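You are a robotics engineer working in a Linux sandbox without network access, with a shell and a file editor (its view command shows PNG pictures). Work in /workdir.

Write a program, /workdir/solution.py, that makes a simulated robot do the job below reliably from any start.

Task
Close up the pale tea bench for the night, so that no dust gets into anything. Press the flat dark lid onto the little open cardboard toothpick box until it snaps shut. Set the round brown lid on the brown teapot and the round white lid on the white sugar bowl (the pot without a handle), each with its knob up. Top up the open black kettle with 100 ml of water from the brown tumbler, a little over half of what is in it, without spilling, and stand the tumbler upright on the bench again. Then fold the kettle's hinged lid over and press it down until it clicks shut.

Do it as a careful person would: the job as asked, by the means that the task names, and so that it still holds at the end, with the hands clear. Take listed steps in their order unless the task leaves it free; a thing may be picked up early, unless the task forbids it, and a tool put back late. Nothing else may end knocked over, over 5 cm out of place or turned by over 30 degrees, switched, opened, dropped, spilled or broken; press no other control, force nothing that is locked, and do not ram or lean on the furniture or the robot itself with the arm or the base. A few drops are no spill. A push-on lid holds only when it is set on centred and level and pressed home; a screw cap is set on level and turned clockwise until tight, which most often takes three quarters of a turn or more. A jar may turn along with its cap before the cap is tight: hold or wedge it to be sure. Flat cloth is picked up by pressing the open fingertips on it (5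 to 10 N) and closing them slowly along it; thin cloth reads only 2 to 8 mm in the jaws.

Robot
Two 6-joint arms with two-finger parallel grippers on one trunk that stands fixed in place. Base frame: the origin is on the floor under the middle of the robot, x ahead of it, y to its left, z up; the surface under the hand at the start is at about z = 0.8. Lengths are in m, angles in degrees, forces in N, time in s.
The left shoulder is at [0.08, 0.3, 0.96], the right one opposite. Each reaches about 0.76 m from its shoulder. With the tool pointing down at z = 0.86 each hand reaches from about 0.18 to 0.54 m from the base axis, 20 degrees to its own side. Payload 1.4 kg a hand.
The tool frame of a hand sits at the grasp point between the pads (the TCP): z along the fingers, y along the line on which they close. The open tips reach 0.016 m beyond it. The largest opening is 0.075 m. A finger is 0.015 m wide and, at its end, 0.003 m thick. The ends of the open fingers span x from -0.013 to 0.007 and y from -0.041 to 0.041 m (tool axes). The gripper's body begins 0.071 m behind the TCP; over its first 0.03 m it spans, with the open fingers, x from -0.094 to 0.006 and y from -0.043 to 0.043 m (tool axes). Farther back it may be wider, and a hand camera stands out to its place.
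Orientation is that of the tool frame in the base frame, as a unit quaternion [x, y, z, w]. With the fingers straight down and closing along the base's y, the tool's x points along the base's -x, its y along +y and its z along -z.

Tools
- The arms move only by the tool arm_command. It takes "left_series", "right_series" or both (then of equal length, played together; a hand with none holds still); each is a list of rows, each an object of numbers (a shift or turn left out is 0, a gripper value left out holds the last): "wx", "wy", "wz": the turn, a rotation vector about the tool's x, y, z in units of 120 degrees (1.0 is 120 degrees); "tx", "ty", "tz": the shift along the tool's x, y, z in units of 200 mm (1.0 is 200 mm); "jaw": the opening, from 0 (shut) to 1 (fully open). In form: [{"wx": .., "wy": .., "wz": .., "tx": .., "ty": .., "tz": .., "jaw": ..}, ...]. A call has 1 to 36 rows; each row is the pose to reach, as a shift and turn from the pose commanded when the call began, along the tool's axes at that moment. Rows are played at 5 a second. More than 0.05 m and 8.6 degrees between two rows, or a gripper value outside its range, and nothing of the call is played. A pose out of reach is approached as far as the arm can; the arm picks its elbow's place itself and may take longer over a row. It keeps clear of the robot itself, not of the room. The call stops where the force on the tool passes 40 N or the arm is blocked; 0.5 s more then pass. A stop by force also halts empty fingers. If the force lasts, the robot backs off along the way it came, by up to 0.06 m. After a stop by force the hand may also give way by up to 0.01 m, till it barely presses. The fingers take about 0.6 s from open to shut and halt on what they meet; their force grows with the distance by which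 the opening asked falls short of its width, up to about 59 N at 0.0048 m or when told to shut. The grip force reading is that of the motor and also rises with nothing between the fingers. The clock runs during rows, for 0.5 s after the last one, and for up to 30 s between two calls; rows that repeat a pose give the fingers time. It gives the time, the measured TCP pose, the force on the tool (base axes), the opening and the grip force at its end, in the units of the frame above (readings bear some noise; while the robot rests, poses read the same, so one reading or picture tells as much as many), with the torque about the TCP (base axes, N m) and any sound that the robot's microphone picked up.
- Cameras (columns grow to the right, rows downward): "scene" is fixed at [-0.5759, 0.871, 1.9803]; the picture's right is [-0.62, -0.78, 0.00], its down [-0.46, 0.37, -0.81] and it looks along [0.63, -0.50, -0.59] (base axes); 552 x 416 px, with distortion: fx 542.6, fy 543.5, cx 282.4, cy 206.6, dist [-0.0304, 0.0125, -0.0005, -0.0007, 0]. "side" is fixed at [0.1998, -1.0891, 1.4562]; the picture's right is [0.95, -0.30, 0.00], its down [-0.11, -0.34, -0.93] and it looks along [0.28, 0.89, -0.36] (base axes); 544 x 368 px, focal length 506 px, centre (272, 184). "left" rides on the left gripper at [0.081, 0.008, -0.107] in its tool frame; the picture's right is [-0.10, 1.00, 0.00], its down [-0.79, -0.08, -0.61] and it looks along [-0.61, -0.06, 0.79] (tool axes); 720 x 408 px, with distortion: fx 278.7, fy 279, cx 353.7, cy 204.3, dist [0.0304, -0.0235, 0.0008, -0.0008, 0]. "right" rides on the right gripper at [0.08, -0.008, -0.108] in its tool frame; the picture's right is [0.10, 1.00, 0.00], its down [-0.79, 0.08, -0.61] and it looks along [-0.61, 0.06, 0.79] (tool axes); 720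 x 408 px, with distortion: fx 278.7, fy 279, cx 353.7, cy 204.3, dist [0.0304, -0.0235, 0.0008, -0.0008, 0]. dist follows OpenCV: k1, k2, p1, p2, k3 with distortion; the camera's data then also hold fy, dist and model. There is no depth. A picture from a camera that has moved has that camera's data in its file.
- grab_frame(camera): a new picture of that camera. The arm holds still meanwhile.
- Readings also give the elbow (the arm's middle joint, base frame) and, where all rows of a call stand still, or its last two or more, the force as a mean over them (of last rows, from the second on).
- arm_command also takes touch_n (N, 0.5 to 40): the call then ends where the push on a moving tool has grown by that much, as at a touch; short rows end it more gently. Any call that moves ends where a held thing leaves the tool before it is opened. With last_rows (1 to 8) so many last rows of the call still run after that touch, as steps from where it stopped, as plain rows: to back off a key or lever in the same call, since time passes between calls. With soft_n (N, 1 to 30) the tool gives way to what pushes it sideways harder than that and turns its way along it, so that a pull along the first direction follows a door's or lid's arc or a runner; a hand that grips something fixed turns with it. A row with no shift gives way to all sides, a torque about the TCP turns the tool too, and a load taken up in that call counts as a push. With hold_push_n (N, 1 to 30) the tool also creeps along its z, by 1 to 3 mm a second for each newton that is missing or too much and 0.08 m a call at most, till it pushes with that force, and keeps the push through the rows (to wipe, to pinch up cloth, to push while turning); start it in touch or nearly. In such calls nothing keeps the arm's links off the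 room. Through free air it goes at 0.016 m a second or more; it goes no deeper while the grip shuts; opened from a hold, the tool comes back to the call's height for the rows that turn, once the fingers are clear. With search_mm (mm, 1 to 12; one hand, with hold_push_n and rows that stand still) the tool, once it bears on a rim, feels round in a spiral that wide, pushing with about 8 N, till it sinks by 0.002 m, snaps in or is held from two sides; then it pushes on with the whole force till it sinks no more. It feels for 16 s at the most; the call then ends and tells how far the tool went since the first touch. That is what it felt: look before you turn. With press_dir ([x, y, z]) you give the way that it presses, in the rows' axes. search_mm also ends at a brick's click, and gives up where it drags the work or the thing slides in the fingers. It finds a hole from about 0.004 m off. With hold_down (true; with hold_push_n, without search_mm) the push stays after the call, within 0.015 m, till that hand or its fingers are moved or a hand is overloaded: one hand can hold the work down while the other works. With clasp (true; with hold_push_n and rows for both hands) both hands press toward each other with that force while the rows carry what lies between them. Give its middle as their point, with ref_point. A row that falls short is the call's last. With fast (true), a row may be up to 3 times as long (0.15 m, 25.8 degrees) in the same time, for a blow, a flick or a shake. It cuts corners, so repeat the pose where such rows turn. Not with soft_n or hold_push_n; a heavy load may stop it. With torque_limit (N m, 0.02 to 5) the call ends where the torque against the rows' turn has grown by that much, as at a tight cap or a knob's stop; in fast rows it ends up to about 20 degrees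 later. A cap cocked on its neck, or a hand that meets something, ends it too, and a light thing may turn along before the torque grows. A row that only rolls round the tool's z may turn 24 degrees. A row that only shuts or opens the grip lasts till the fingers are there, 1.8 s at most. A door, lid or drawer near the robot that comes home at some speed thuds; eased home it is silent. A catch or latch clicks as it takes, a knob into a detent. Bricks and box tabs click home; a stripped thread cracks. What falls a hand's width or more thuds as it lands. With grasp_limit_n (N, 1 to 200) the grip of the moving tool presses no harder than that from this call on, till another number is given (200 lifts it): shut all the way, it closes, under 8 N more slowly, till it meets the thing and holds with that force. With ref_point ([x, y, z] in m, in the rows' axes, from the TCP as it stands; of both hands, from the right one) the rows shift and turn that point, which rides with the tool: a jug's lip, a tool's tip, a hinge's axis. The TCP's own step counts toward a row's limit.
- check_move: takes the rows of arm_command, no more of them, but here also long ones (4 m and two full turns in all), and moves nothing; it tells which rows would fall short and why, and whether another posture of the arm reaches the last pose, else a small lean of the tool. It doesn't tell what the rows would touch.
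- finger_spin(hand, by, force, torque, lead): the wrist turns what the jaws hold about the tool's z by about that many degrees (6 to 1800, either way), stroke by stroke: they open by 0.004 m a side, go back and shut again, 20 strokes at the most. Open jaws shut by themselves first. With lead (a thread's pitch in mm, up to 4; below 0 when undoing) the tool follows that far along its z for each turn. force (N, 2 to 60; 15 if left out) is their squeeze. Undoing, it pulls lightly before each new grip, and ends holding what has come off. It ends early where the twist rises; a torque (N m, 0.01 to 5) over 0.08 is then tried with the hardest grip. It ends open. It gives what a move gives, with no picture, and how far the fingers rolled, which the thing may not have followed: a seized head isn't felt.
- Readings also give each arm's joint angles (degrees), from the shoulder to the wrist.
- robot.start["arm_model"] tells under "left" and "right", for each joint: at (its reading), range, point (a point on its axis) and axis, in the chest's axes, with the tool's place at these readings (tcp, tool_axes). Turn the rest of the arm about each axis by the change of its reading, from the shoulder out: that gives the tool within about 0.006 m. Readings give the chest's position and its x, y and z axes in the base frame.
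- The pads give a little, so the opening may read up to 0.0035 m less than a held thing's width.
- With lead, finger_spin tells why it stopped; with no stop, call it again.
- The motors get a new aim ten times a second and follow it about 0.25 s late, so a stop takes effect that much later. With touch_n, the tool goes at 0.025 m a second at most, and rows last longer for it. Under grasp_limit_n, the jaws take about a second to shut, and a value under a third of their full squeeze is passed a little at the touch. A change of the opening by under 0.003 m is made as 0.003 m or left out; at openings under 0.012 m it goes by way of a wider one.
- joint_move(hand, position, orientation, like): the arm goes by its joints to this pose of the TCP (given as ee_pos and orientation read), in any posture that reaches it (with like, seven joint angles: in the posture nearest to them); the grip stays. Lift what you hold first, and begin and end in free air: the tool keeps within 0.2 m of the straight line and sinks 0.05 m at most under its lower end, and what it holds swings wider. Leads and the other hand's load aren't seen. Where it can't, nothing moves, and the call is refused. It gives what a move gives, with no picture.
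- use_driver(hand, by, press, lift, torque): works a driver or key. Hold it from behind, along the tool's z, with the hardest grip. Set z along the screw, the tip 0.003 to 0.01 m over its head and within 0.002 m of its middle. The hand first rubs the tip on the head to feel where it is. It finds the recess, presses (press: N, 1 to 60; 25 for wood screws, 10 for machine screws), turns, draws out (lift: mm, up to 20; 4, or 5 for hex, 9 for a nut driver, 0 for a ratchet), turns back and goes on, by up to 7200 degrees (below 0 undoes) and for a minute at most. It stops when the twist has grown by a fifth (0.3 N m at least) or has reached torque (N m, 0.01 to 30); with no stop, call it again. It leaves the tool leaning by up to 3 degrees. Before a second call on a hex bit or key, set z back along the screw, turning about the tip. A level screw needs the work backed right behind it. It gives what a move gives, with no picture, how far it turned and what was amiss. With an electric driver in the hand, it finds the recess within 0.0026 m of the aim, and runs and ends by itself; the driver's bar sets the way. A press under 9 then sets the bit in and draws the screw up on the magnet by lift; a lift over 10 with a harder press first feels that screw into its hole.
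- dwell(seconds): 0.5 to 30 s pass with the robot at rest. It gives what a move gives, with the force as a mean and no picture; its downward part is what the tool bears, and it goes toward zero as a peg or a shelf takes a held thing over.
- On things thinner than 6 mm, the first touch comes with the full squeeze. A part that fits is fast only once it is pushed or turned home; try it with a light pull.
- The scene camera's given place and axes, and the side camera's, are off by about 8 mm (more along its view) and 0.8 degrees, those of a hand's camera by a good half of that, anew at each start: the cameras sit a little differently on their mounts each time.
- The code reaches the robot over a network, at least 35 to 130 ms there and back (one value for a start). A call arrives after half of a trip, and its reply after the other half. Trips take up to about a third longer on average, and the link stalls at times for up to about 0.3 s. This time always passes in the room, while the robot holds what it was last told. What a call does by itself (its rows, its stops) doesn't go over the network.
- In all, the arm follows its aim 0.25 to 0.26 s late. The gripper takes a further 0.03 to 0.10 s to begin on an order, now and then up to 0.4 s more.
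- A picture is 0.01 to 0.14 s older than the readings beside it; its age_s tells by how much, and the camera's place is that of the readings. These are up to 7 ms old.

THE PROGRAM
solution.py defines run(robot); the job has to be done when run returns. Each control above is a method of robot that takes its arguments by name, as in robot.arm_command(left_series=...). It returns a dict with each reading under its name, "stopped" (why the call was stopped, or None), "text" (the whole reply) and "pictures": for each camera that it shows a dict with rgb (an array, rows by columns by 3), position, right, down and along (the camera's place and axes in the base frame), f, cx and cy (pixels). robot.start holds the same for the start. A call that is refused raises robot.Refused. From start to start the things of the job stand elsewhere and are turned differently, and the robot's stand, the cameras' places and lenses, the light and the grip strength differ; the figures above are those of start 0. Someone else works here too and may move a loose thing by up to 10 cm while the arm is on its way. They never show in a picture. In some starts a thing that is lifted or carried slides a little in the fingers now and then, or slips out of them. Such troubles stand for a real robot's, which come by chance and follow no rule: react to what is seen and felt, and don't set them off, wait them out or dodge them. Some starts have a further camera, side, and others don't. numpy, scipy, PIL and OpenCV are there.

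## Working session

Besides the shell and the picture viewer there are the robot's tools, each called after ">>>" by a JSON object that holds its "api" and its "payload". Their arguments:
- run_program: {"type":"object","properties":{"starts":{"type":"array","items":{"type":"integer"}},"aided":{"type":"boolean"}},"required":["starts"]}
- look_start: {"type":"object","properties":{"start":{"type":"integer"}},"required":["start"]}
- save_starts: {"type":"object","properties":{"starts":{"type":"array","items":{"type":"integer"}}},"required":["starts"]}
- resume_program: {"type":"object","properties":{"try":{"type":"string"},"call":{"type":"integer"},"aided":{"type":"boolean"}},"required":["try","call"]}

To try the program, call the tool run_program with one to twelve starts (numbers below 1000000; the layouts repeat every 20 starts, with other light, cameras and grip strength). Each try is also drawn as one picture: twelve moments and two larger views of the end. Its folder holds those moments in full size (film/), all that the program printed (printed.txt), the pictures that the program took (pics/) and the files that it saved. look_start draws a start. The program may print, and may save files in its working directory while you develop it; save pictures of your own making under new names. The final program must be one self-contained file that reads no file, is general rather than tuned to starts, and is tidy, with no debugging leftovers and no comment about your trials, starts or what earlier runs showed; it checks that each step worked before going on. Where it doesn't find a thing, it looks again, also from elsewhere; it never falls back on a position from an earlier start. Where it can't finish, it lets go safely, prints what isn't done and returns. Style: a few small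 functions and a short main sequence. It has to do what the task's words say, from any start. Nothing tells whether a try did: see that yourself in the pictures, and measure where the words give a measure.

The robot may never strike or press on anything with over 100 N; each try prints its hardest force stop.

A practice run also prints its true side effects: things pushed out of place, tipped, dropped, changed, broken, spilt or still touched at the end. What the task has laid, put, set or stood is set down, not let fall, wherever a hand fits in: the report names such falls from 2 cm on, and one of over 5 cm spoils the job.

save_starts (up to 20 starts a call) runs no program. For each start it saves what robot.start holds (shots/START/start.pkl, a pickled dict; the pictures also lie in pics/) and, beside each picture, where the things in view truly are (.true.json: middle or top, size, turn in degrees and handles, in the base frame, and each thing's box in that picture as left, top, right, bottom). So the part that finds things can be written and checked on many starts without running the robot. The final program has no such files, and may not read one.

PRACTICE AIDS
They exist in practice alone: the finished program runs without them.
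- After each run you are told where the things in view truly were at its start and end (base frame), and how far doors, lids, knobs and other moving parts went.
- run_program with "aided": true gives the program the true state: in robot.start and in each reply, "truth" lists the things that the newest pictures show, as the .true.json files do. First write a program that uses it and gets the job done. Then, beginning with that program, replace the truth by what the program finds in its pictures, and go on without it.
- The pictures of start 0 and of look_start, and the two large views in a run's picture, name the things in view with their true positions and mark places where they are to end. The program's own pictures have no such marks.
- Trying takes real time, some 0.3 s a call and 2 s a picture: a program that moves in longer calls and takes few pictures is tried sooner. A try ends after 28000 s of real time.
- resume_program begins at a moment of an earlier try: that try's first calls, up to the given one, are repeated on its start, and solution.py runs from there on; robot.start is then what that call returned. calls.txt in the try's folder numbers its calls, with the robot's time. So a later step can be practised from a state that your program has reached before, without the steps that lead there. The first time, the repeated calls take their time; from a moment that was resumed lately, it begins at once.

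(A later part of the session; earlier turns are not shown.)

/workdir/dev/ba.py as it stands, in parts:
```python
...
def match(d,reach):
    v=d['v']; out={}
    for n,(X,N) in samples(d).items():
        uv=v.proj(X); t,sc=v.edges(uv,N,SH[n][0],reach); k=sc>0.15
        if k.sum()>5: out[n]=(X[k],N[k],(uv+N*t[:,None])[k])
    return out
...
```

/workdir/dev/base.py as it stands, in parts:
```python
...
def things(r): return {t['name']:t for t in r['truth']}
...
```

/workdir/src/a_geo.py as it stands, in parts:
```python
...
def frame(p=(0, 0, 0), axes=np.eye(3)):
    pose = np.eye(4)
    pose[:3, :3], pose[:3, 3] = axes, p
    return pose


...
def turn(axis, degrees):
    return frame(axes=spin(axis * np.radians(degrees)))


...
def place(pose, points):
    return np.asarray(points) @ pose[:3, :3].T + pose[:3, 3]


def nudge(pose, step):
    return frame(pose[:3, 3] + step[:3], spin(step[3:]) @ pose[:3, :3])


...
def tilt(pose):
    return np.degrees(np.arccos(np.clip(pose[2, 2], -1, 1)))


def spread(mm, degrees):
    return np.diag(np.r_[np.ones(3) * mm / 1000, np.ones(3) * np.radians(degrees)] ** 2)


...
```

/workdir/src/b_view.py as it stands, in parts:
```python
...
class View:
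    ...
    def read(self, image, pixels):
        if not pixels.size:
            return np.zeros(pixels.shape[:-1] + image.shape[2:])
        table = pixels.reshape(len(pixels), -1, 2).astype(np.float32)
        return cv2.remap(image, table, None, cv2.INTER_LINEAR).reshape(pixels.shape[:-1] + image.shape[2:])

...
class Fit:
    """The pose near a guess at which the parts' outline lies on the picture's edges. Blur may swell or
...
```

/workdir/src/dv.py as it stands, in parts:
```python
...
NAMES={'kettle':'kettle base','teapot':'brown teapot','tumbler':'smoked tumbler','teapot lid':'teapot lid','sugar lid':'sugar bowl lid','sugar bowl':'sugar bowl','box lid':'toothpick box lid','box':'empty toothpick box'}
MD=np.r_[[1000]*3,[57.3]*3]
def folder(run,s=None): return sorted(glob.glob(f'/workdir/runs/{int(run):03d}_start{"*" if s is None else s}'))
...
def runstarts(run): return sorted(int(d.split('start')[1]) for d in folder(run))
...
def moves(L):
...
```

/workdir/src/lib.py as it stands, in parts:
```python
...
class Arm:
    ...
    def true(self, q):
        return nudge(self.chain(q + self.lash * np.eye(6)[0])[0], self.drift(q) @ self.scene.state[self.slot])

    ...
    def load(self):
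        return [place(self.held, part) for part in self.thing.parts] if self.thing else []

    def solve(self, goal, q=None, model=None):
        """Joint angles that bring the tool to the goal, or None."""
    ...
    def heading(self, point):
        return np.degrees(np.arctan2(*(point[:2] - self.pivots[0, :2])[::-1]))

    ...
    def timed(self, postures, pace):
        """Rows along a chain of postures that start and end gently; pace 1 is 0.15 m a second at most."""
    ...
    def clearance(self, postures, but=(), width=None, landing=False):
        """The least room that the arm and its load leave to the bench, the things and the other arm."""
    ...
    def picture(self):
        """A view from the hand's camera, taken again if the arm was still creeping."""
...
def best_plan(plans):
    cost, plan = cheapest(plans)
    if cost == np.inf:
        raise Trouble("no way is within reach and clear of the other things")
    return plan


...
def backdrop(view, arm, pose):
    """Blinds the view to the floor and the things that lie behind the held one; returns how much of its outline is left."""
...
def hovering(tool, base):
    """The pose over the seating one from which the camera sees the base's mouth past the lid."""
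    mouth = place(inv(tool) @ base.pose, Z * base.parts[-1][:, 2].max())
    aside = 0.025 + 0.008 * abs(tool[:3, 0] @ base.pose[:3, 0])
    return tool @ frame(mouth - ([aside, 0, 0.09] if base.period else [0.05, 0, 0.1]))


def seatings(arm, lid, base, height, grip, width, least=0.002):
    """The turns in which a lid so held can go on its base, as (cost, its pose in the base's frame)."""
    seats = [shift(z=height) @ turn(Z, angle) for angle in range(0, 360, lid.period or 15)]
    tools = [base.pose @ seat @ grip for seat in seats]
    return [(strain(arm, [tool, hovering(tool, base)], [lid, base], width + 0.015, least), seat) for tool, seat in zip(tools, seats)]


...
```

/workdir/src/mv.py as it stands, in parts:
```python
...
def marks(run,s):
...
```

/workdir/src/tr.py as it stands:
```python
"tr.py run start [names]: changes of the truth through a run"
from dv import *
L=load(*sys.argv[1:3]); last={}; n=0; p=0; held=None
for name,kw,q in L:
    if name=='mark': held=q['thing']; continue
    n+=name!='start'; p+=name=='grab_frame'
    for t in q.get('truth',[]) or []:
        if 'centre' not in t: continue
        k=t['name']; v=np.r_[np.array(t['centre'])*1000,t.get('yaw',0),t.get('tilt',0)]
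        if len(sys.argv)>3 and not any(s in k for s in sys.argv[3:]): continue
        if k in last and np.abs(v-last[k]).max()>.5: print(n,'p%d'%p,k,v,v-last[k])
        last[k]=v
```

View /workdir/view/a.png

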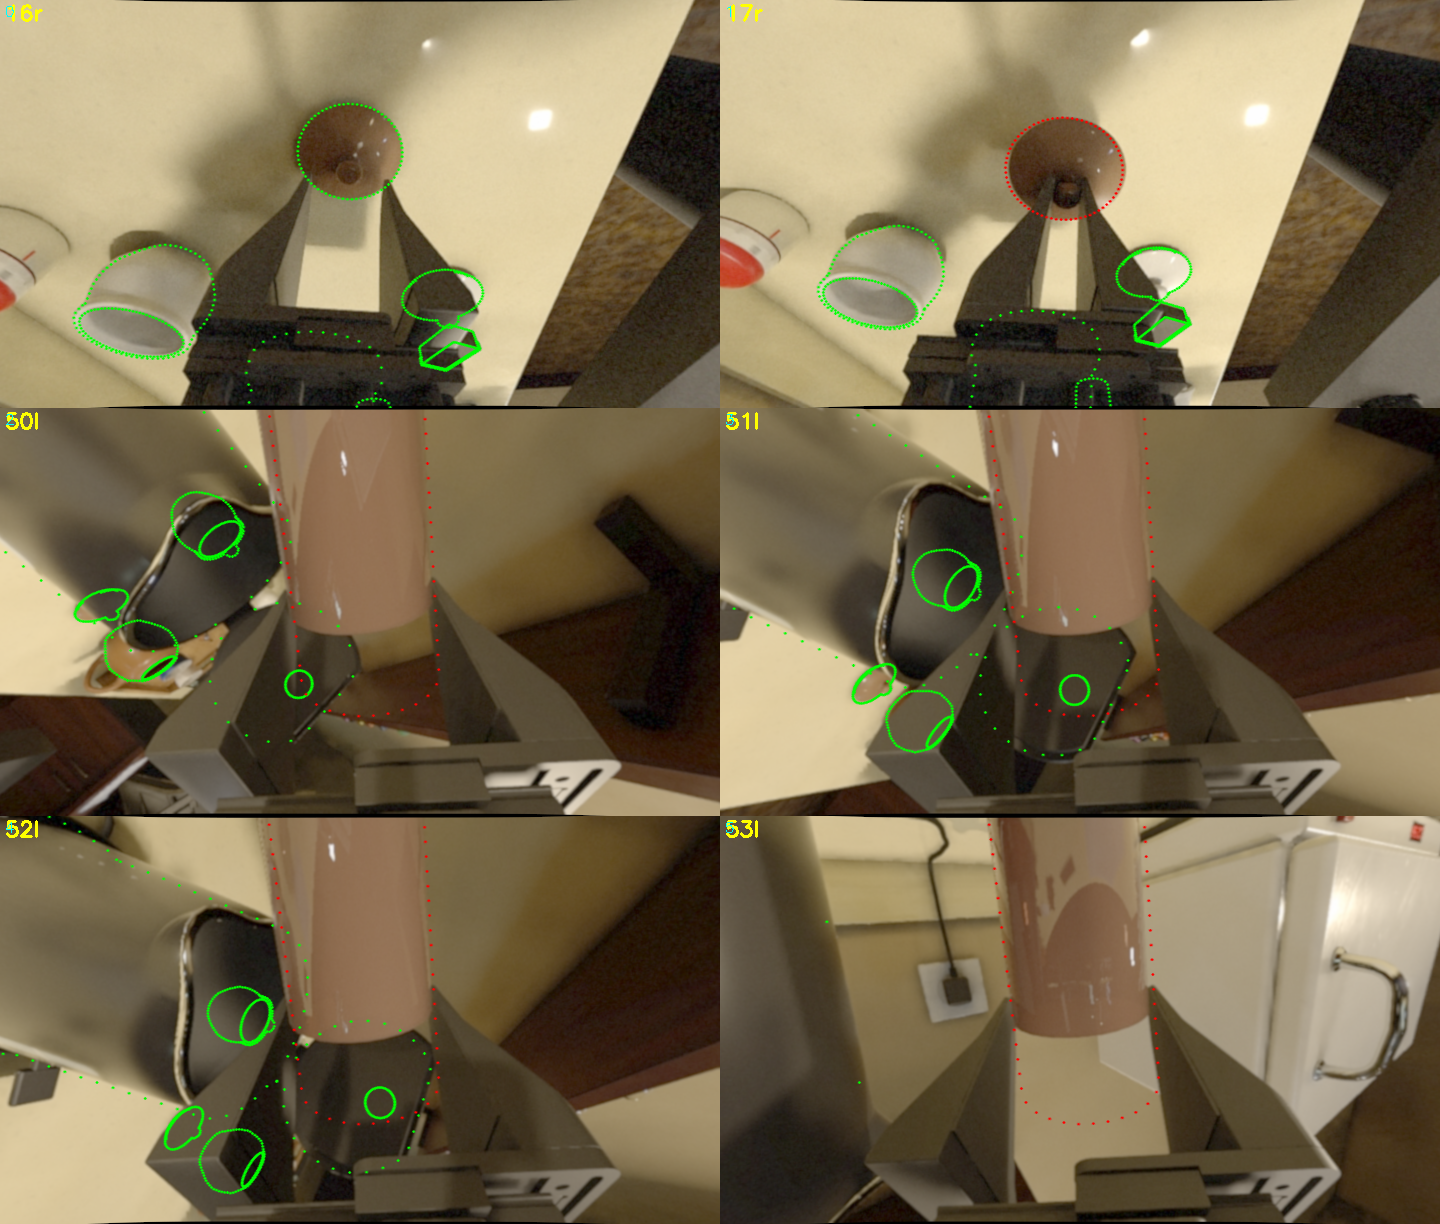

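```bash
cd /workdir/src; cat > t37.py <<'EOF'
"true in-hand motion and grip width while holding"
from mv import *
def holds(run,s):
    L=load(run,s); T={}; out=[]; cur=None
    for n,a,kw,q in moves(L):
        for t in q.get('truth',[]) or []: T[t['name']]=t
        rows=kw[a.side+'_series']; jaw=rows[0].get('jaw')
        if jaw==0 and cur is None:
            c=min((k for k in('box lid','teapot lid','sugar lid','tumbler') if NAMES[k] in T),key=lambda k:norm(np.array(T[NAMES[k]]['centre'])-a.reading[:3,3]))
            if norm(np.array(T[NAMES[c]]['centre'])-a.reading[:3,3])<.06: cur=[c,a.side,[]]
        if cur and cur[1]==a.side:
            if jaw: out.append(cur); cur=None; continue
            if NAMES[cur[0]] in [t['name'] for t in q.get('truth',[])]: cur[2].append((n,a.width*1000,q[a.side+'_grip_force'],*place(inv(a.reading),T[NAMES[cur[0]]]['centre'])*1000))
    return out
for arg in sys.argv[1:]:
  run=arg.split(':')[0]
  for s in arg.split(':')[1:] or runstarts(run):
    for c,side,r in holds(run,s):
        r=np.array(r); ch=[i for i in range(1,len(r)) if abs(r[i,1]-r[i-1,1])>.45]
        print(run,s,c,side[0],'calls %d-%d'%(r[0,0],r[-1,0]),'w %.1f..%.1f F%.0f'%(r[0,1],r[-1,1],r[0,2]),*['| %d: dw%.1f %s'%(r[i,0],r[i,1]-r[i-1,1],r[i,3:]-r[i-1,3:]) for i in ch[:4]])
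EOF
python3 t37.py 31 24 | cut -c1-200
```

```text
31 7 box lid l calls 41-61 w 61.4..61.4 F26
31 7 teapot lid r calls 77-97 w 15.0..15.0 F26
31 7 sugar lid r calls 111-142 w 18.6..18.6 F26
31 7 tumbler l calls 158-206 w 65.9..65.6 F53
31 8 box lid l calls 44-64 w 36.7..36.7 F22
31 8 teapot lid r calls 76-93 w 14.6..14.6 F28
31 8 teapot lid r calls 109-126 w 14.7..14.7 F28
31 8 teapot lid r calls 140-160 w 14.7..14.7 F29
31 8 teapot lid r calls 174-191 w 14.5..14.6 F29
31 8 sugar lid r calls 215-238 w 18.8..18.8 F26
31 8 tumbler l calls 256-300 w 64.9..64.2 F45 | 262: dw-0.5 [-2.  -8.9  5.1]
31 8 tumbler l calls 317-362 w 64.2..65.5 F44 | 322: dw1.4 [38.4  3.5  9.7]
31 9 box lid l calls 38-58 w 61.7..61.7 F24
31 9 teapot lid r calls 70-87 w 15.0..15.0 F27
31 9 sugar lid r calls 103-120 w 18.9..18.9 F28
31 9 tumbler l calls 138-182 w 65.6..65.5 F50
31 9 tumbler l calls 201-245 w 65.3..64.8 F50 | 228: dw-0.5 [3.9 3.8 0.4]
31 10 box lid l calls 35-67 w 36.7..36.7 F21
31 10 teapot lid r calls 80-100 w 14.9..14.9 F26
31 10 sugar lid r calls 116-136 w 18.7..18.7 F29
31 10 tumbler l calls 157-203 w 65.8..65.6 F47
31 11 box lid l calls 35-90 w 61.9..62.0 F22
31 11 teapot lid r calls 297-314 w 14.9..14.7 F26
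31 11 sugar lid r calls 330-350 w 18.9..18.9 F26
31 11 tumbler l calls 367-412 w 65.5..64.3 F53 | 372: dw-0.6 [-0.3  0.8  1.3]
31 12 teapot lid r calls 36-61 w 13.4..0.0 F28 | 60: dw-13.2 [-22.7 103.4 213.8]
31 12 sugar lid r calls 270-273 w 14.9..0.0 F27 | 272: dw-14.9 [-17.8   0.   13.8]
31 12 sugar lid r calls 303-335 w 17.8..17.0 F28 | 324: dw-0.8 [ 22.7 -16.9   2.6]
31 12 sugar lid r calls 371-395 w 16.6..0.0 F27 | 373: dw0.8 [0.7 0.3 1.6] | 374: dw-1.0 [-6.5  5.7  5.1] | 392: dw-16.4 [ 70.8  11.6 110.1]
31 12 tumbler l calls 412-453 w 64.3..63.6 F45 | 418: dw-0.5 [-5.1 -3.2 -4.4]
31 12 tumbler l calls 472-519 w 64.3..64.3 F46
31 13 box lid l calls 38-58 w 37.0..37.0 F20
31 13 teapot lid r calls 80-166 w 14.9..14.9 F28
31 13 teapot lid r calls 180-260 w 14.9..14.9 F26
31 13 sugar lid r calls 274-365 w 18.7..18.4 F26
31 13 sugar lid r calls 382-414 w 18.7..18.7 F27
31 13 tumbler l calls 431-475 w 65.1..64.3 F55 | 437: dw-0.8 [ 0.5 -8.1  0. ]
31 14 box lid l calls 32-62 w 61.5..61.5 F23
31 14 teapot lid r calls 75-92 w 14.8..14.8 F28
31 14 sugar lid l calls 105-123 w 19.1..19.1 F28
31 14 tumbler l calls 139-185 w 65.5..65.0 F45
24 3 box lid l calls 28-100 w 61.6..61.6 F24
24 3 box lid l calls 116-186 w 61.8..61.8 F24
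24 3 box lid l calls 201-273 w 61.6..61.6 F24
24 3 box lid l calls 288-360 w 61.8..61.8 F24
24 3 teapot lid r calls 373-392 w 14.6..14.6 F27
24 3 sugar lid r calls 405-409 w 18.6..0.0 F26 | 408: dw-18.6 [70.8 -2.7 18.7]
24 3 sugar lid r calls 439-458 w 18.4..18.4 F28
24 3 tumbler l calls 476-481 w 65.8..0.0 F50 | 480: dw-65.8 [78.8 19.4 11.3]
24 3 tumbler l calls 501-542 w 65.3..65.0 F50
24 4 box lid l calls 29-72 w 61.6..61.6 F22
24 4 teapot lid r calls 85-103 w 14.5..14.5 F31
24 4 sugar lid l calls 119-140 w 18.9..18.6 F26
24 4 tumbler l calls 158-196 w 64.6..63.7 F46 | 186: dw-0.5 [-5.7  0.3 -1. ]
24 5 box lid l calls 30-50 w 36.9..36.9 F21
24 5 teapot lid r calls 64-80 w 14.8..14.8 F26
24 5 sugar lid r calls 103-148 w 18.6..18.6 F26
24 5 tumbler l calls 163-168 w 65.7..0.0 F54 | 167: dw-65.7 [105.3   2.5  25. ]
24 5 tumbler l calls 189-228 w 64.6..64.6 F54
24 6 box lid l calls 32-50 w 36.9..36.9 F24
24 6 teapot lid r calls 63-79 w 14.4..14.4 F26
24 6 sugar lid r calls 96-132 w 18.6..18.6 F30
24 6 tumbler l calls 148-187 w 65.4..64.6 F51 | 171: dw-0.8 [-1.1 -0.8  1.6]
```

```bash
cd /workdir/src; cat > t38.py <<'EOF'
"figures of check_hold pictures"
from mv import *
import re,lib
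def cases(run,s):
    want={int(m[1]):m[2] for l in open(folder(run,s)[0]+'/notes.txt') for m in [re.match(r'\d+ t\d+ p(\d+) check_hold (\w+)',l)] if m}
    for n,sc,a,T in marks(run,s):
        if a.bench_colour is None: a.picture()
        if n in want and a.thing: yield n,sc,a,T,want[n]
if __name__=='__main__':
  for arg in sys.argv[1:]:
    run=arg.split(':')[0]
    for s in arg.split(':')[1:] or runstarts(run):
      for n,sc,a,T,res in cases(run,s):
        t=a.thing; v=a.picture(); bare=backdrop(v,a,a.pose)
        f=Fit(v,a.load,t.cue,t.rough,np.eye(4),spread(.7,.7),reaches=(4,3,3)); v.free=v.unladen
        g=Fit(v,a.load,t.cue,t.rough,np.eye(4),spread(.7,.7),reaches=(4,3,3))
        if t.name!='tumbler': print(s,'p%d'%n,t.name,res,'bare%.2f q%.2f st%.1f | unmasked q%.2f st%.1f'%(bare,f.quality,f.strain,g.quality,g.strain),g.step*MD)
EOF
python3 t38.py 31:7:9:10:11:13:14 24:4:5:6
```

```text
7 p11 box lid True bare0.83 q0.98 st1.3 | unmasked q0.97 st1.5 [-0.4 -0.9 -0.4  0.1  0.  -0. ]
7 p15 teapot lid True bare0.99 q0.77 st1.4 | unmasked q0.77 st1.4 [ 0.5  0.7  0.3 -0.4 -0.   0.2]
7 p19 sugar lid False bare0.61 q0.71 st1.1 | unmasked q0.78 st1.2 [-0.3 -0.7  0.2  0.2 -0.1 -0.1]
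7 p21 sugar lid True bare0.99 q0.73 st1.8 | unmasked q0.73 st1.8 [-0.6 -1.1  0.   0.1  0.1  0.1]
7 p23 sugar lid False bare0.56 q0.77 st0.7 | unmasked q0.76 st0.6 [ 0.1  0.3  0.3  0.   0.  -0. ]
9 p11 box lid True bare0.84 q0.98 st1.4 | unmasked q0.98 st1.4 [-0.3 -0.8 -0.4  0.2  0.  -0. ]
9 p15 teapot lid True bare0.99 q0.78 st0.5 | unmasked q0.78 st0.5 [ 0.1 -0.2  0.   0.2  0.  -0.2]
9 p19 sugar lid True bare0.80 q0.77 st2.1 | unmasked q0.76 st2.2 [-0.7  1.3 -0.2 -0.3  0.3  0. ]
10 p9 box lid False bare0.62 q0.90 st0.6 | unmasked q0.69 st0.6 [-0.2  0.3 -0.  -0.   0.1 -0.1]
10 p11 box lid True bare0.99 q1.00 st0.6 | unmasked q1.00 st0.6 [-0.2  0.2 -0.  -0.   0.2 -0.1]
10 p13 box lid False bare0.61 q0.90 st0.2 | unmasked q0.70 st0.3 [-0.   0.1  0.  -0.   0.1 -0.1]
10 p17 teapot lid True bare0.99 q0.71 st0.6 | unmasked q0.71 st0.6 [ 0.  -0.3  0.1  0.2  0.1 -0.1]
10 p21 sugar lid True bare0.75 q0.72 st2.0 | unmasked q0.72 st2.0 [-0.1  1.3 -0.  -0.4  0.3  0.3]
11 p10 box lid True bare0.79 q0.79 st1.0 | unmasked q0.83 st1.1 [ 0.1  0.5  0.1 -0.4  0.1  0.4]
11 p12 box lid True bare0.71 q0.17 st0.8 | unmasked q0.24 st1.8 [-0.4 -0.2 -0.4  0.7 -0.2 -0.9]
11 p73 teapot lid True bare0.99 q0.73 st0.7 | unmasked q0.73 st0.7 [ 0.2 -0.3  0.2  0.2  0.  -0.1]
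11 p77 sugar lid True bare0.69 q0.80 st0.8 | unmasked q0.73 st1.0 [ 0.1 -0.4  0.5 -0.1  0.   0.1]
13 p11 box lid True bare0.74 q0.96 st2.4 | unmasked q0.94 st2.4 [-0.5 -1.6 -0.5 -0.1 -0.  -0.1]
13 p19 teapot lid False bare0.99 q0.58 st0.3 | unmasked q0.58 st0.3 [-0.2  0.  -0.   0.  -0.  -0. ]
13 p21 teapot lid True bare0.99 q0.92 st0.4 | unmasked q0.92 st0.4 [-0.2 -0.1  0.1  0.   0.1  0. ]
13 p34 teapot lid False bare0.99 q0.59 st0.1 | unmasked q0.59 st0.1 [-0.   0.1  0.  -0.  -0.   0. ]
13 p39 teapot lid False bare0.99 q0.57 st1.1 | unmasked q0.57 st1.1 [ 0.4 -0.5  0.2  0.3  0.  -0.2]
13 p41 teapot lid True bare0.99 q0.85 st1.3 | unmasked q0.85 st1.3 [ 0.4 -0.6  0.3  0.3  0.1 -0.2]
13 p49 teapot lid False bare0.99 q0.57 st0.2 | unmasked q0.57 st0.2 [ 0.  -0.1  0.   0.  -0.1  0. ]
13 p51 teapot lid True bare0.99 q0.90 st0.3 | unmasked q0.90 st0.3 [ 0.  -0.2  0.1  0.  -0.   0. ]
13 p56 teapot lid True bare0.99 q0.72 st0.2 | unmasked q0.72 st0.2 [ 0.   0.   0.  -0.  -0.1  0. ]
13 p60 sugar lid False bare0.50 q0.28 st1.2 | unmasked q0.30 st1.1 [ 0.5  0.   0.2 -0.2  0.5  0.2]
13 p62 sugar lid True bare0.99 q0.02 st0.2 | unmasked q0.02 st0.2 [ 0.   0.   0.1 -0.  -0.   0. ]
13 p79 sugar lid True bare0.76 q0.48 st1.5 | unmasked q0.45 st1.9 [ 0.6  0.2  0.2  0.5 -0.8 -0.4]
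13 p84 sugar lid False bare0.59 q0.79 st1.5 | unmasked q0.71 st1.8 [ 0.3  1.   0.4 -0.5  0.1  0.3]
13 p86 sugar lid True bare0.99 q0.70 st1.8 | unmasked q0.70 st1.8 [ 0.2  0.3  0.3 -0.9  0.5  0.7]
13 p88 sugar lid False bare0.51 q0.81 st0.8 | unmasked q0.67 st0.9 [-0.1  0.6  0.2  0.1 -0.1 -0.2]
14 p9 box lid False bare0.24 q0.90 st2.1 | unmasked q0.48 st1.7 [-0.7 -0.3 -0.7  0.1 -0.5 -0.3]
14 p11 box lid True bare0.99 q1.00 st2.4 | unmasked q1.00 st2.4 [-1.2 -0.9 -0.7  0.2 -0.2 -0.2]
14 p13 box lid False bare0.25 q1.00 st0.2 | unmasked q0.56 st0.2 [-0.1 -0.1 -0.  -0.   0.1 -0.1]
14 p17 teapot lid True bare0.99 q0.82 st0.6 | unmasked q0.82 st0.6 [-0.2  0.2 -0.1 -0.1 -0.3  0. ]
14 p21 sugar lid True bare0.89 q0.83 st1.2 | unmasked q0.83 st1.7 [-0.1  0.2  0.1  1.   0.1 -0.6]
4 p10 box lid False bare0.47 q0.99 st0.9 | unmasked q0.75 st1.0 [ 0.2 -0.6 -0.  -0.1  0.3  0.2]
4 p12 box lid True bare0.99 q0.99 st1.2 | unmasked q0.99 st1.2 [ 0.2 -0.7  0.1 -0.2  0.2  0.3]
4 p14 box lid False bare0.49 q1.00 st0.2 | unmasked q0.76 st0.3 [ 0.  -0.1  0.  -0.1  0.1  0.1]
4 p19 teapot lid True bare0.99 q0.71 st2.5 | unmasked q0.71 st2.5 [ 0.7 -1.4  0.3  0.7 -0.  -0.3]
4 p23 sugar lid True bare0.99 q0.79 st0.9 | unmasked q0.79 st0.9 [ 0.4  0.3  0.2  0.2 -0.3 -0.2]
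5 p10 box lid True bare0.76 q0.99 st1.0 | unmasked q0.92 st1.1 [ 0.1 -0.6 -0.   0.2  0.1 -0.3]
5 p14 teapot lid True bare0.99 q0.83 st0.6 | unmasked q0.83 st0.6 [-0.3  0.1 -0.1 -0.  -0.2  0. ]
5 p20 sugar lid False bare0.59 q0.70 st0.8 | unmasked q0.72 st0.6 [-0.3 -0.   0.2 -0.2 -0.   0.2]
5 p22 sugar lid True bare0.42 q0.42 st0.6 | unmasked q0.71 st0.9 [-0.3 -0.   0.   0.2 -0.5 -0.2]
5 p24 sugar lid False bare0.60 q0.71 st1.0 | unmasked q0.72 st0.8 [-0.   0.1  0.3 -0.4  0.1  0.3]
5 p26 sugar lid False bare0.58 q0.69 st1.0 | unmasked q0.68 st0.7 [-0.1  0.1  0.2 -0.3  0.2  0.2]
5 p28 sugar lid True bare0.47 q0.48 st0.4 | unmasked q0.73 st0.3 [-0.   0.1  0.1  0.1 -0.2 -0.1]
5 p30 sugar lid False bare0.59 q0.69 st1.0 | unmasked q0.71 st0.9 [-0.1  0.   0.2 -0.4  0.2  0.3]
6 p10 box lid True bare0.92 q0.73 st1.5 | unmasked q0.99 st3.1 [-0.9  1.8 -0.5 -0.  -0.1  0.3]
6 p14 teapot lid True bare0.99 q0.85 st0.9 | unmasked q0.85 st0.9 [ 0.  -0.6 -0.   0.2 -0.1 -0.1]
6 p18 sugar lid True bare0.99 q0.77 st1.7 | unmasked q0.77 st1.7 [ 0.1  1.1 -0.2  0.  -0.1 -0.2]
6 p20 sugar lid True bare0.99 q0.83 st0.8 | unmasked q0.83 st0.8 [-0.1  0.2 -0.1  0.2  0.3 -0.3]
```

```bash
cd /workdir/src; python3 tr.py 31 13 "bowl lid" | cut -c1-110 | head -40; python3 mv.py 31 13 60 62 79 87 88 19
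```

```text
274 p58 sugar bowl lid [ 468.   44.  818. -149.    0.] [1. 0. 0. 1. 0.]
275 p58 sugar bowl lid [ 468.   45.  819. -149.    1.] [0. 1. 1. 0. 1.]
276 p58 sugar bowl lid [ 465.   42.  842. -149.    1.] [-3. -3. 23.  0.  0.]
277 p58 sugar bowl lid [ 558.  -32.  952. -164.    0.] [ 93. -74. 110. -15.  -1.]
284 p61 sugar bowl lid [ 343. -219.  974.  179.   21.] [-215. -187.   22.  343.   21.]
287 p62 sugar bowl lid [ 563.  -31.  949. -165.    2.] [ 220.  188.  -25. -344.  -19.]
290 p63 sugar bowl lid [ 563.  -30.  949. -165.    2.] [0. 1. 0. 0. 0.]
294 p64 sugar bowl lid [ 237. -151. 1009. -156.   17.] [-326. -121.   60.    9.   15.]
297 p65 sugar bowl lid [ 254. -298.  996.  166.   22.] [  17. -147.  -13.  322.    5.]
298 p65 sugar bowl lid [ 561.  -33.  944. -166.    2.] [ 307.  265.  -52. -332.  -20.]
299 p65 sugar bowl lid [ 561.  -29.  950. -165.    2.] [0. 4. 6. 1. 0.]
302 p66 sugar bowl lid [ 561.  -28.  951. -165.    2.] [0. 1. 1. 0. 0.]
303 p67 sugar bowl lid [ 561.  -29.  951. -165.    2.] [ 0. -1.  0.  0.  0.]
304 p67 sugar bowl lid [ 561.  -28.  951. -165.    2.] [0. 1. 0. 0. 0.]
306 p67 sugar bowl lid [ 241. -151. 1011. -155.   16.] [-320. -123.   60.   10.   14.]
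308 p68 sugar bowl lid [ 241. -151. 1011. -155.   17.] [0. 0. 0. 0. 1.]
311 p69 sugar bowl lid [ 252. -297.  994.  166.   19.] [  11. -146.  -17.  321.    2.]
312 p69 sugar bowl lid [ 563.  -34.  939. -167.    3.] [ 311.  263.  -55. -333.  -16.]
313 p69 sugar bowl lid [ 561.  -27.  941. -165.    4.] [-2.  7.  2.  2.  1.]
314 p69 sugar bowl lid [ 561.  -26.  949. -165.    5.] [0. 1. 8. 0. 1.]
316 p70 sugar bowl lid [ 561.  -26.  950. -165.    5.] [0. 0. 1. 0. 0.]
317 p70 sugar bowl lid [ 561.  -27.  950. -165.    5.] [ 0. -1.  0.  0.  0.]
321 p71 sugar bowl lid [ 240. -149. 1011. -157.   13.] [-321. -122.   61.    8.    8.]
324 p72 sugar bowl lid [ 253. -299.  992.  165.   19.] [  13. -150.  -19.  322.    6.]
325 p72 sugar bowl lid [ 562.  -32.  942. -167.    4.] [ 309.  267.  -50. -332.  -15.]
326 p72 sugar bowl lid [ 561.  -28.  944. -165.    4.] [-1.  4.  2.  2.  0.]
329 p73 sugar bowl lid [ 561.  -28.  945. -165.    4.] [0. 0. 1. 0. 0.]
333 p74 sugar bowl lid [ 240. -150. 1010. -156.   13.] [-321. -122.   65.    9.    9.]
336 p75 sugar bowl lid [ 253. -296.  993.  165.   19.] [  13. -146.  -17.  321.    6.]
337 p75 sugar bowl lid [ 564.  -32.  942. -167.    4.] [ 311.  264.  -51. -332.  -15.]
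338 p75 sugar bowl lid [ 560.  -29.  942. -165.    3.] [-4.  3.  0.  2. -1.]
339 p75 sugar bowl lid [ 561.  -28.  948. -166.    5.] [ 1.  1.  6. -1.  2.]
342 p76 sugar bowl lid [ 561.  -28.  949. -166.    5.] [0. 0. 1. 0. 0.]
346 p77 sugar bowl lid [ 237. -147. 1013. -156.   13.] [-324. -119.   64.   10.    8.]
349 p78 sugar bowl lid [ 253. -299.  990.  165.   19.] [  16. -152.  -23.  321.    6.]
351 p78 sugar bowl lid [ 252. -299. 1019.  164.   19.] [-1.  0. 29. -1.  0.]
352 p78 sugar bowl lid [ 471.   31.  875. -152.    4.] [ 219.  330. -144. -316.  -15.]
353 p78 sugar bowl lid [ 467.   44.  867. -151.    4.] [-4. 13. -8.  1.  0.]
356 p79 sugar bowl lid [ 467.   42.  853. -151.    1.] [  0.  -2. -14.   0.  -3.]
357 p79 sugar bowl lid [ 467.   43.  848. -151.    2.] [ 0.  1. -5.  0.  1.]
```

View /workdir/view/a.png

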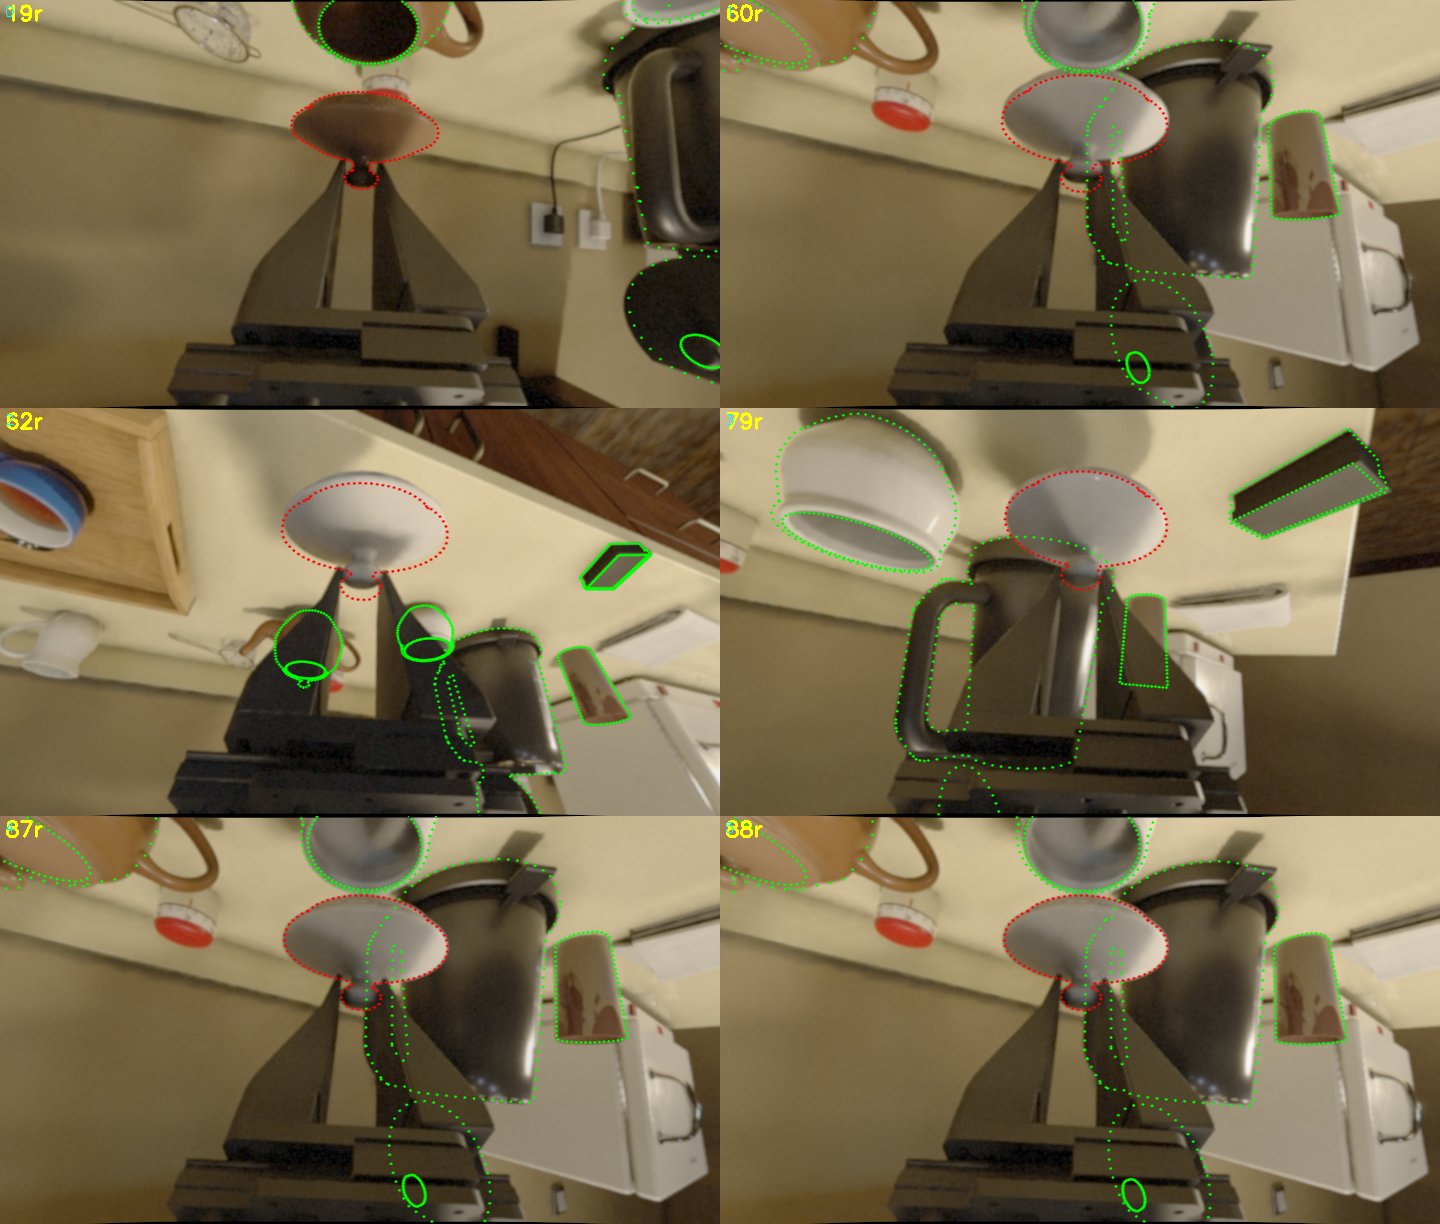

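```bash
cd /workdir/src; cat > t39.py <<'EOF'
from mv import *
for n,sc,a,T in marks(31,8):
    if n==17:
        base=sc.things['teapot']; seat=best_plan(seatings(a,a.thing,base,.087,inv(a.held),a.width))
        goal=hovering(base.pose@seat@inv(a.held),base); end=a.solve(goal)
        print(np.degrees(a.q),np.degrees(end),np.degrees(a.limits.T)); print(a.pose[:3,3],goal[:3,3],a.clearance([a.q]),a.clearance([end]))
        for up, back in ((0.04, 0), (0.08, 0.03), (0.04, 0.08), (0.12, 0.08), (0.08, 0.15), (0.16, 0.15), (0.1, 0.25),(.1,0),(.14,0)):
            stops = []
            for q in (a.q, (a.q + end) / 2, end):
                pose = a.true(q); heading = turn(Z, a.heading(pose[:3, 3]))
                stops.append(a.solve(nudge(pose, np.r_[place(heading, (-back, 0, up)), 0, 0, 0]), q))
            print(up,back,[q is not None for q in stops],[round(a.clearance(a.timed([a.q,*via,end],1))*1000) for via in (stops[1:2], stops[::2]) if all(q is not None for q in via)])
EOF
python3 t39.py
```

```text
[ 28.4  36.2  78.   61.8  90.3 -45.1] [-11.2  20.9  75.9  78.4  90.3  65.2] [[-148.  -88.    2.  -88.    2. -118.]
 [ 173.  118.  175.   88.  178.  118.]]
[ 0.4 -0.1  0.9] [ 0.4 -0.3  1. ] 0.002914635699845583 0.06609498224288204
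0.04 0 [True, True, False] [-14]
0.08 0.03 [True, True, False] [-10]
0.04 0.08 [True, True, True] [-15, -9]
0.12 0.08 [True, False, False] []
0.08 0.15 [True, True, False] [-11]
0.16 0.15 [False, False, False] []
0.1 0.25 [True, False, False] []
0.1 0 [True, False, False] []
0.14 0 [False, False, False] []
```

```bash
cd /workdir/src; cat > t40.py <<'EOF'
"tumbler in hand: quality against slide, by cue"
from t38 import *
for arg in sys.argv[1:]:
    run=arg.split(':')[0]
    for s in arg.split(':')[1:] or runstarts(run):
      for n,sc,a,T,res in cases(run,s):
        t=a.thing
        if t.name!='tumbler': continue
        v=a.picture(); v.pose=a.mount; v.free=v.unladen; v.cues['pink']=v.cues['red']+v.cues['white']; v.cues['pink2']=v.cues['red']+v.cues['white']*.5; o=[]
        for cue in('smoke','pink','pink2'):
            fs=[Fit(v,a.load,cue,t.rough,frame(-a.held[:3,2]*d/1000),spread(2,.7),reaches=(8,6,4,3)) for d in (0,6,12,18,24,30,36)]
            q=np.array([f.quality for f in fs]); b=fs[q.argmax()]
            o.append('%s q0 %.2f med %.2f max %.2f at %.0f'%(cue,q[0],np.median(q),q.max(),-b.pose[:3,3]@a.held[:3,2]*1000))
        print(s,'p%d'%n,'tilt%.0f'%tilt(a.pose@a.held),*o,sep=' | ')
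EOF
python3 t40.py 31:7:8:9:11:13
```

```text
7 | p29 | tilt42 | smoke q0 0.97 med 0.66 max 0.97 at -0 | pink q0 0.98 med 0.73 max 0.98 at -0 | pink2 q0 0.99 med 0.67 max 0.99 at -0
7 | p31 | tilt61 | smoke q0 0.93 med 0.65 max 0.93 at 0 | pink q0 0.97 med 0.61 max 0.97 at -0 | pink2 q0 0.94 med 0.61 max 0.94 at 0
7 | p32 | tilt71 | smoke q0 0.90 med 0.68 max 0.90 at -0 | pink q0 0.99 med 0.72 max 0.99 at 0 | pink2 q0 0.94 med 0.70 max 0.94 at 0
7 | p33 | tilt0 | smoke q0 0.95 med 0.73 max 0.95 at 0 | pink q0 0.85 med 0.49 max 0.85 at -0 | pink2 q0 0.62 med 0.35 max 0.62 at 0
8 | p41 | tilt42 | smoke q0 0.82 med 0.61 max 0.82 at -0 | pink q0 0.98 med 0.47 max 0.98 at 0 | pink2 q0 0.99 med 0.36 max 0.99 at 0
8 | p42 | tilt61 | smoke q0 0.79 med 0.50 max 0.79 at -0 | pink q0 0.92 med 0.36 max 0.92 at 0 | pink2 q0 0.91 med 0.47 max 0.91 at 0
8 | p43 | tilt71 | smoke q0 0.84 med 0.52 max 0.84 at 0 | pink q0 0.99 med 0.37 max 0.99 at 0 | pink2 q0 0.93 med 0.48 max 0.93 at 0
8 | p44 | tilt0 | smoke q0 0.91 med 0.58 max 0.91 at 0 | pink q0 0.68 med 0.33 max 0.68 at 0 | pink2 q0 0.43 med 0.17 max 0.43 at 0
8 | p50 | tilt42 | smoke q0 0.84 med 0.58 max 0.84 at 0 | pink q0 0.68 med 0.68 max 0.83 at 18 | pink2 q0 0.62 med 0.67 max 0.79 at 18
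8 | p51 | tilt62 | smoke q0 0.69 med 0.57 max 0.69 at 0 | pink q0 0.55 med 0.78 max 0.85 at 18 | pink2 q0 0.49 med 0.70 max 0.81 at 24
8 | p52 | tilt71 | smoke q0 0.57 med 0.57 max 0.69 at 30 | pink q0 0.57 med 0.71 max 0.80 at 24 | pink2 q0 0.48 med 0.65 max 0.71 at 24
8 | p53 | tilt0 | smoke q0 0.41 med 0.35 max 0.62 at 36 | pink q0 0.38 med 0.35 max 0.47 at 36 | pink2 q0 0.24 med 0.19 max 0.41 at 36
9 | p24 | tilt42 | smoke q0 0.94 med 0.70 max 0.94 at -0 | pink q0 1.00 med 0.73 max 1.00 at -0 | pink2 q0 0.99 med 0.72 max 0.99 at -0
9 | p25 | tilt60 | smoke q0 0.88 med 0.69 max 0.88 at -0 | pink q0 0.98 med 0.71 max 0.98 at -0 | pink2 q0 0.96 med 0.69 max 0.96 at -0
9 | p26 | tilt70 | smoke q0 0.76 med 0.70 max 0.76 at -0 | pink q0 1.00 med 0.73 max 1.00 at -0 | pink2 q0 0.98 med 0.66 max 0.98 at -0
9 | p27 | tilt0 | smoke q0 0.88 med 0.64 max 0.88 at -0 | pink q0 0.63 med 0.37 max 0.63 at -0 | pink2 q0 0.63 med 0.29 max 0.63 at -0
9 | p33 | tilt42 | smoke q0 0.93 med 0.67 max 0.93 at 0 | pink q0 0.98 med 0.75 max 0.98 at -0 | pink2 q0 0.98 med 0.74 max 0.98 at -0
9 | p34 | tilt61 | smoke q0 0.80 med 0.66 max 0.80 at 0 | pink q0 0.98 med 0.60 max 0.98 at -0 | pink2 q0 0.92 med 0.60 max 0.92 at -0
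9 | p35 | tilt71 | smoke q0 0.90 med 0.69 max 0.90 at -0 | pink q0 0.94 med 0.68 max 0.94 at -0 | pink2 q0 0.91 med 0.62 max 0.91 at -0
9 | p36 | tilt0 | smoke q0 0.77 med 0.67 max 0.77 at -0 | pink q0 0.71 med 0.54 max 0.71 at -0 | pink2 q0 0.80 med 0.42 max 0.80 at -0
11 | p82 | tilt42 | smoke q0 0.80 med 0.56 max 0.80 at 0 | pink q0 0.97 med 0.65 max 0.97 at 0 | pink2 q0 0.97 med 0.64 max 0.97 at 0
11 | p83 | tilt60 | smoke q0 0.90 med 0.61 max 0.90 at 0 | pink q0 0.92 med 0.67 max 0.92 at 0 | pink2 q0 0.92 med 0.65 max 0.92 at 0
11 | p84 | tilt70 | smoke q0 0.84 med 0.56 max 0.84 at -0 | pink q0 0.90 med 0.64 max 0.90 at 0 | pink2 q0 0.86 med 0.63 max 0.86 at 0
11 | p85 | tilt0 | smoke q0 0.95 med 0.67 max 0.95 at -0 | pink q0 0.73 med 0.48 max 0.73 at 0 | pink2 q0 0.70 med 0.48 max 0.70 at 0
13 | p93 | tilt42 | smoke q0 0.93 med 0.69 max 0.93 at -0 | pink q0 0.98 med 0.77 max 0.98 at -0 | pink2 q0 0.96 med 0.72 max 0.96 at 0
13 | p94 | tilt61 | smoke q0 0.83 med 0.68 max 0.83 at -0 | pink q0 0.99 med 0.72 max 0.99 at 0 | pink2 q0 0.94 med 0.70 max 0.94 at 0
13 | p95 | tilt71 | smoke q0 0.81 med 0.65 max 0.81 at 0 | pink q0 0.99 med 0.74 max 0.99 at 0 | pink2 q0 0.99 med 0.72 max 0.99 at 0
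13 | p96 | tilt0 | smoke q0 0.85 med 0.70 max 0.85 at -0 | pink q0 0.87 med 0.61 max 0.87 at 0 | pink2 q0 0.69 med 0.44 max 0.69 at 0
```

```bash
cd /workdir/src; python3 - <<'EOF'
s=open('t40.py').read()
s=s.replace("v.cues['pink']=v.cues['red']+v.cues['white']; v.cues['pink2']=v.cues['red']+v.cues['white']*.5;","v.cues.update({k:v.cues['red']+v.cues['white']*w-g*v.grey for k,w,g in(('a',1,.4),('b',1,.8),('c',.6,.6))});").replace("('smoke','pink','pink2')","'abc'")
open('t40.py','w').write(s)
EOF
python3 t40.py 31:7:8:9:11:13:10:14
```

```text
7 | p29 | tilt42 | a q0 0.95 med 0.74 max 0.95 at -0 | b q0 0.91 med 0.67 max 0.91 at -0 | c q0 0.89 med 0.67 max 0.89 at -0
7 | p31 | tilt61 | a q0 0.98 med 0.72 max 0.98 at 0 | b q0 0.80 med 0.64 max 0.80 at 0 | c q0 0.89 med 0.63 max 0.89 at 0
7 | p32 | tilt71 | a q0 0.96 med 0.73 max 0.96 at 0 | b q0 0.82 med 0.61 max 0.82 at 0 | c q0 0.89 med 0.62 max 0.89 at -0
7 | p33 | tilt0 | a q0 0.85 med 0.61 max 0.85 at -0 | b q0 0.87 med 0.70 max 0.87 at 0 | c q0 0.92 med 0.72 max 0.92 at 0
8 | p41 | tilt42 | a q0 0.94 med 0.44 max 0.94 at -0 | b q0 0.79 med 0.44 max 0.79 at -0 | c q0 0.83 med 0.57 max 0.83 at -0
8 | p42 | tilt61 | a q0 0.97 med 0.52 max 0.97 at 0 | b q0 0.71 med 0.45 max 0.71 at -0 | c q0 0.79 med 0.44 max 0.79 at -0
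8 | p43 | tilt71 | a q0 0.95 med 0.50 max 0.95 at 0 | b q0 0.75 med 0.40 max 0.75 at 0 | c q0 0.85 med 0.45 max 0.85 at 0
8 | p44 | tilt0 | a q0 0.80 med 0.35 max 0.80 at 0 | b q0 0.93 med 0.45 max 0.93 at 0 | c q0 0.93 med 0.46 max 0.93 at 0
8 | p50 | tilt42 | a q0 0.63 med 0.63 max 0.80 at 18 | b q0 0.67 med 0.57 max 0.67 at 0 | c q0 0.72 med 0.62 max 0.72 at 0
8 | p51 | tilt62 | a q0 0.60 med 0.69 max 0.83 at 24 | b q0 0.62 med 0.60 max 0.63 at 24 | c q0 0.56 med 0.56 max 0.68 at 36
8 | p52 | tilt71 | a q0 0.55 med 0.65 max 0.79 at 18 | b q0 0.41 med 0.47 max 0.62 at 24 | c q0 0.43 med 0.56 max 0.59 at 18
8 | p53 | tilt0 | a q0 0.38 med 0.33 max 0.49 at 36 | b q0 0.37 med 0.35 max 0.59 at 36 | c q0 0.37 med 0.34 max 0.57 at 36
9 | p24 | tilt42 | a q0 0.97 med 0.73 max 0.97 at 0 | b q0 0.83 med 0.68 max 0.83 at 0 | c q0 0.87 med 0.68 max 0.87 at 0
9 | p25 | tilt60 | a q0 0.95 med 0.73 max 0.95 at -0 | b q0 0.73 med 0.65 max 0.73 at 0 | c q0 0.86 med 0.67 max 0.86 at -0
9 | p26 | tilt70 | a q0 0.98 med 0.72 max 0.98 at -0 | b q0 0.79 med 0.59 max 0.79 at -0 | c q0 0.83 med 0.64 max 0.83 at -0
9 | p27 | tilt0 | a q0 0.56 med 0.45 max 0.56 at -0 | b q0 0.68 med 0.59 max 0.68 at -0 | c q0 0.78 med 0.59 max 0.78 at -0
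9 | p33 | tilt42 | a q0 0.94 med 0.75 max 0.94 at -0 | b q0 0.84 med 0.72 max 0.84 at 0 | c q0 0.90 med 0.67 max 0.90 at 0
9 | p34 | tilt61 | a q0 0.96 med 0.63 max 0.96 at -0 | b q0 0.80 med 0.52 max 0.80 at -0 | c q0 0.85 med 0.57 max 0.85 at -0
9 | p35 | tilt71 | a q0 0.95 med 0.64 max 0.95 at -0 | b q0 0.79 med 0.55 max 0.79 at -0 | c q0 0.82 med 0.58 max 0.82 at -0
9 | p36 | tilt0 | a q0 0.61 med 0.53 max 0.61 at -0 | b q0 0.69 med 0.63 max 0.69 at -0 | c q0 0.77 med 0.60 max 0.77 at -0
11 | p82 | tilt42 | a q0 0.97 med 0.67 max 0.97 at 0 | b q0 0.86 med 0.62 max 0.86 at 0 | c q0 0.88 med 0.64 max 0.88 at 0
11 | p83 | tilt60 | a q0 0.90 med 0.65 max 0.90 at 0 | b q0 0.85 med 0.57 max 0.85 at 0 | c q0 0.89 med 0.61 max 0.89 at 0
11 | p84 | tilt70 | a q0 0.98 med 0.64 max 0.98 at 0 | b q0 0.91 med 0.63 max 0.91 at 0 | c q0 0.90 med 0.60 max 0.90 at 0
11 | p85 | tilt0 | a q0 0.65 med 0.45 max 0.65 at -0 | b q0 0.91 med 0.52 max 0.91 at -0 | c q0 0.88 med 0.59 max 0.88 at -0
13 | p93 | tilt42 | a q0 0.95 med 0.81 max 0.95 at 0 | b q0 0.90 med 0.75 max 0.90 at -0 | c q0 0.91 med 0.71 max 0.91 at -0
13 | p94 | tilt61 | a q0 0.85 med 0.72 max 0.85 at 0 | b q0 0.77 med 0.67 max 0.77 at -0 | c q0 0.85 med 0.70 max 0.85 at -0
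13 | p95 | tilt71 | a q0 0.89 med 0.71 max 0.89 at 0 | b q0 0.76 med 0.61 max 0.76 at -0 | c q0 0.84 med 0.63 max 0.84 at 0
13 | p96 | tilt0 | a q0 0.88 med 0.70 max 0.88 at 0 | b q0 0.85 med 0.71 max 0.85 at 0 | c q0 0.85 med 0.72 max 0.85 at 0
10 | p26 | tilt42 | a q0 0.78 med 0.77 max 0.86 at 30 | b q0 0.62 med 0.69 max 0.81 at 30 | c q0 0.75 med 0.69 max 0.81 at 30
10 | p27 | tilt61 | a q0 0.70 med 0.74 max 0.84 at 30 | b q0 0.61 med 0.67 max 0.79 at 30 | c q0 0.68 med 0.68 max 0.74 at 30
10 | p28 | tilt70 | a q0 0.78 med 0.75 max 0.79 at 24 | b q0 0.60 med 0.61 max 0.75 at 24 | c q0 0.63 med 0.66 max 0.74 at 30
10 | p30 | tilt0 | a q0 0.86 med 0.63 max 0.86 at -0 | b q0 0.92 med 0.73 max 0.92 at -0 | c q0 0.92 med 0.70 max 0.92 at -0
14 | p27 | tilt42 | a q0 0.93 med 0.72 max 0.93 at -0 | b q0 0.87 med 0.65 max 0.87 at -0 | c q0 0.91 med 0.69 max 0.91 at -0
14 | p28 | tilt61 | a q0 0.90 med 0.64 max 0.90 at 0 | b q0 0.74 med 0.71 max 0.82 at 6 | c q0 0.92 med 0.69 max 0.92 at 0
14 | p29 | tilt71 | a q0 0.90 med 0.69 max 0.90 at 0 | b q0 0.79 med 0.61 max 0.79 at 0 | c q0 0.83 med 0.61 max 0.83 at 0
14 | p30 | tilt0 | a q0 0.73 med 0.48 max 0.73 at -0 | b q0 0.86 med 0.53 max 0.86 at 0 | c q0 0.85 med 0.48 max 0.85 at 0
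```

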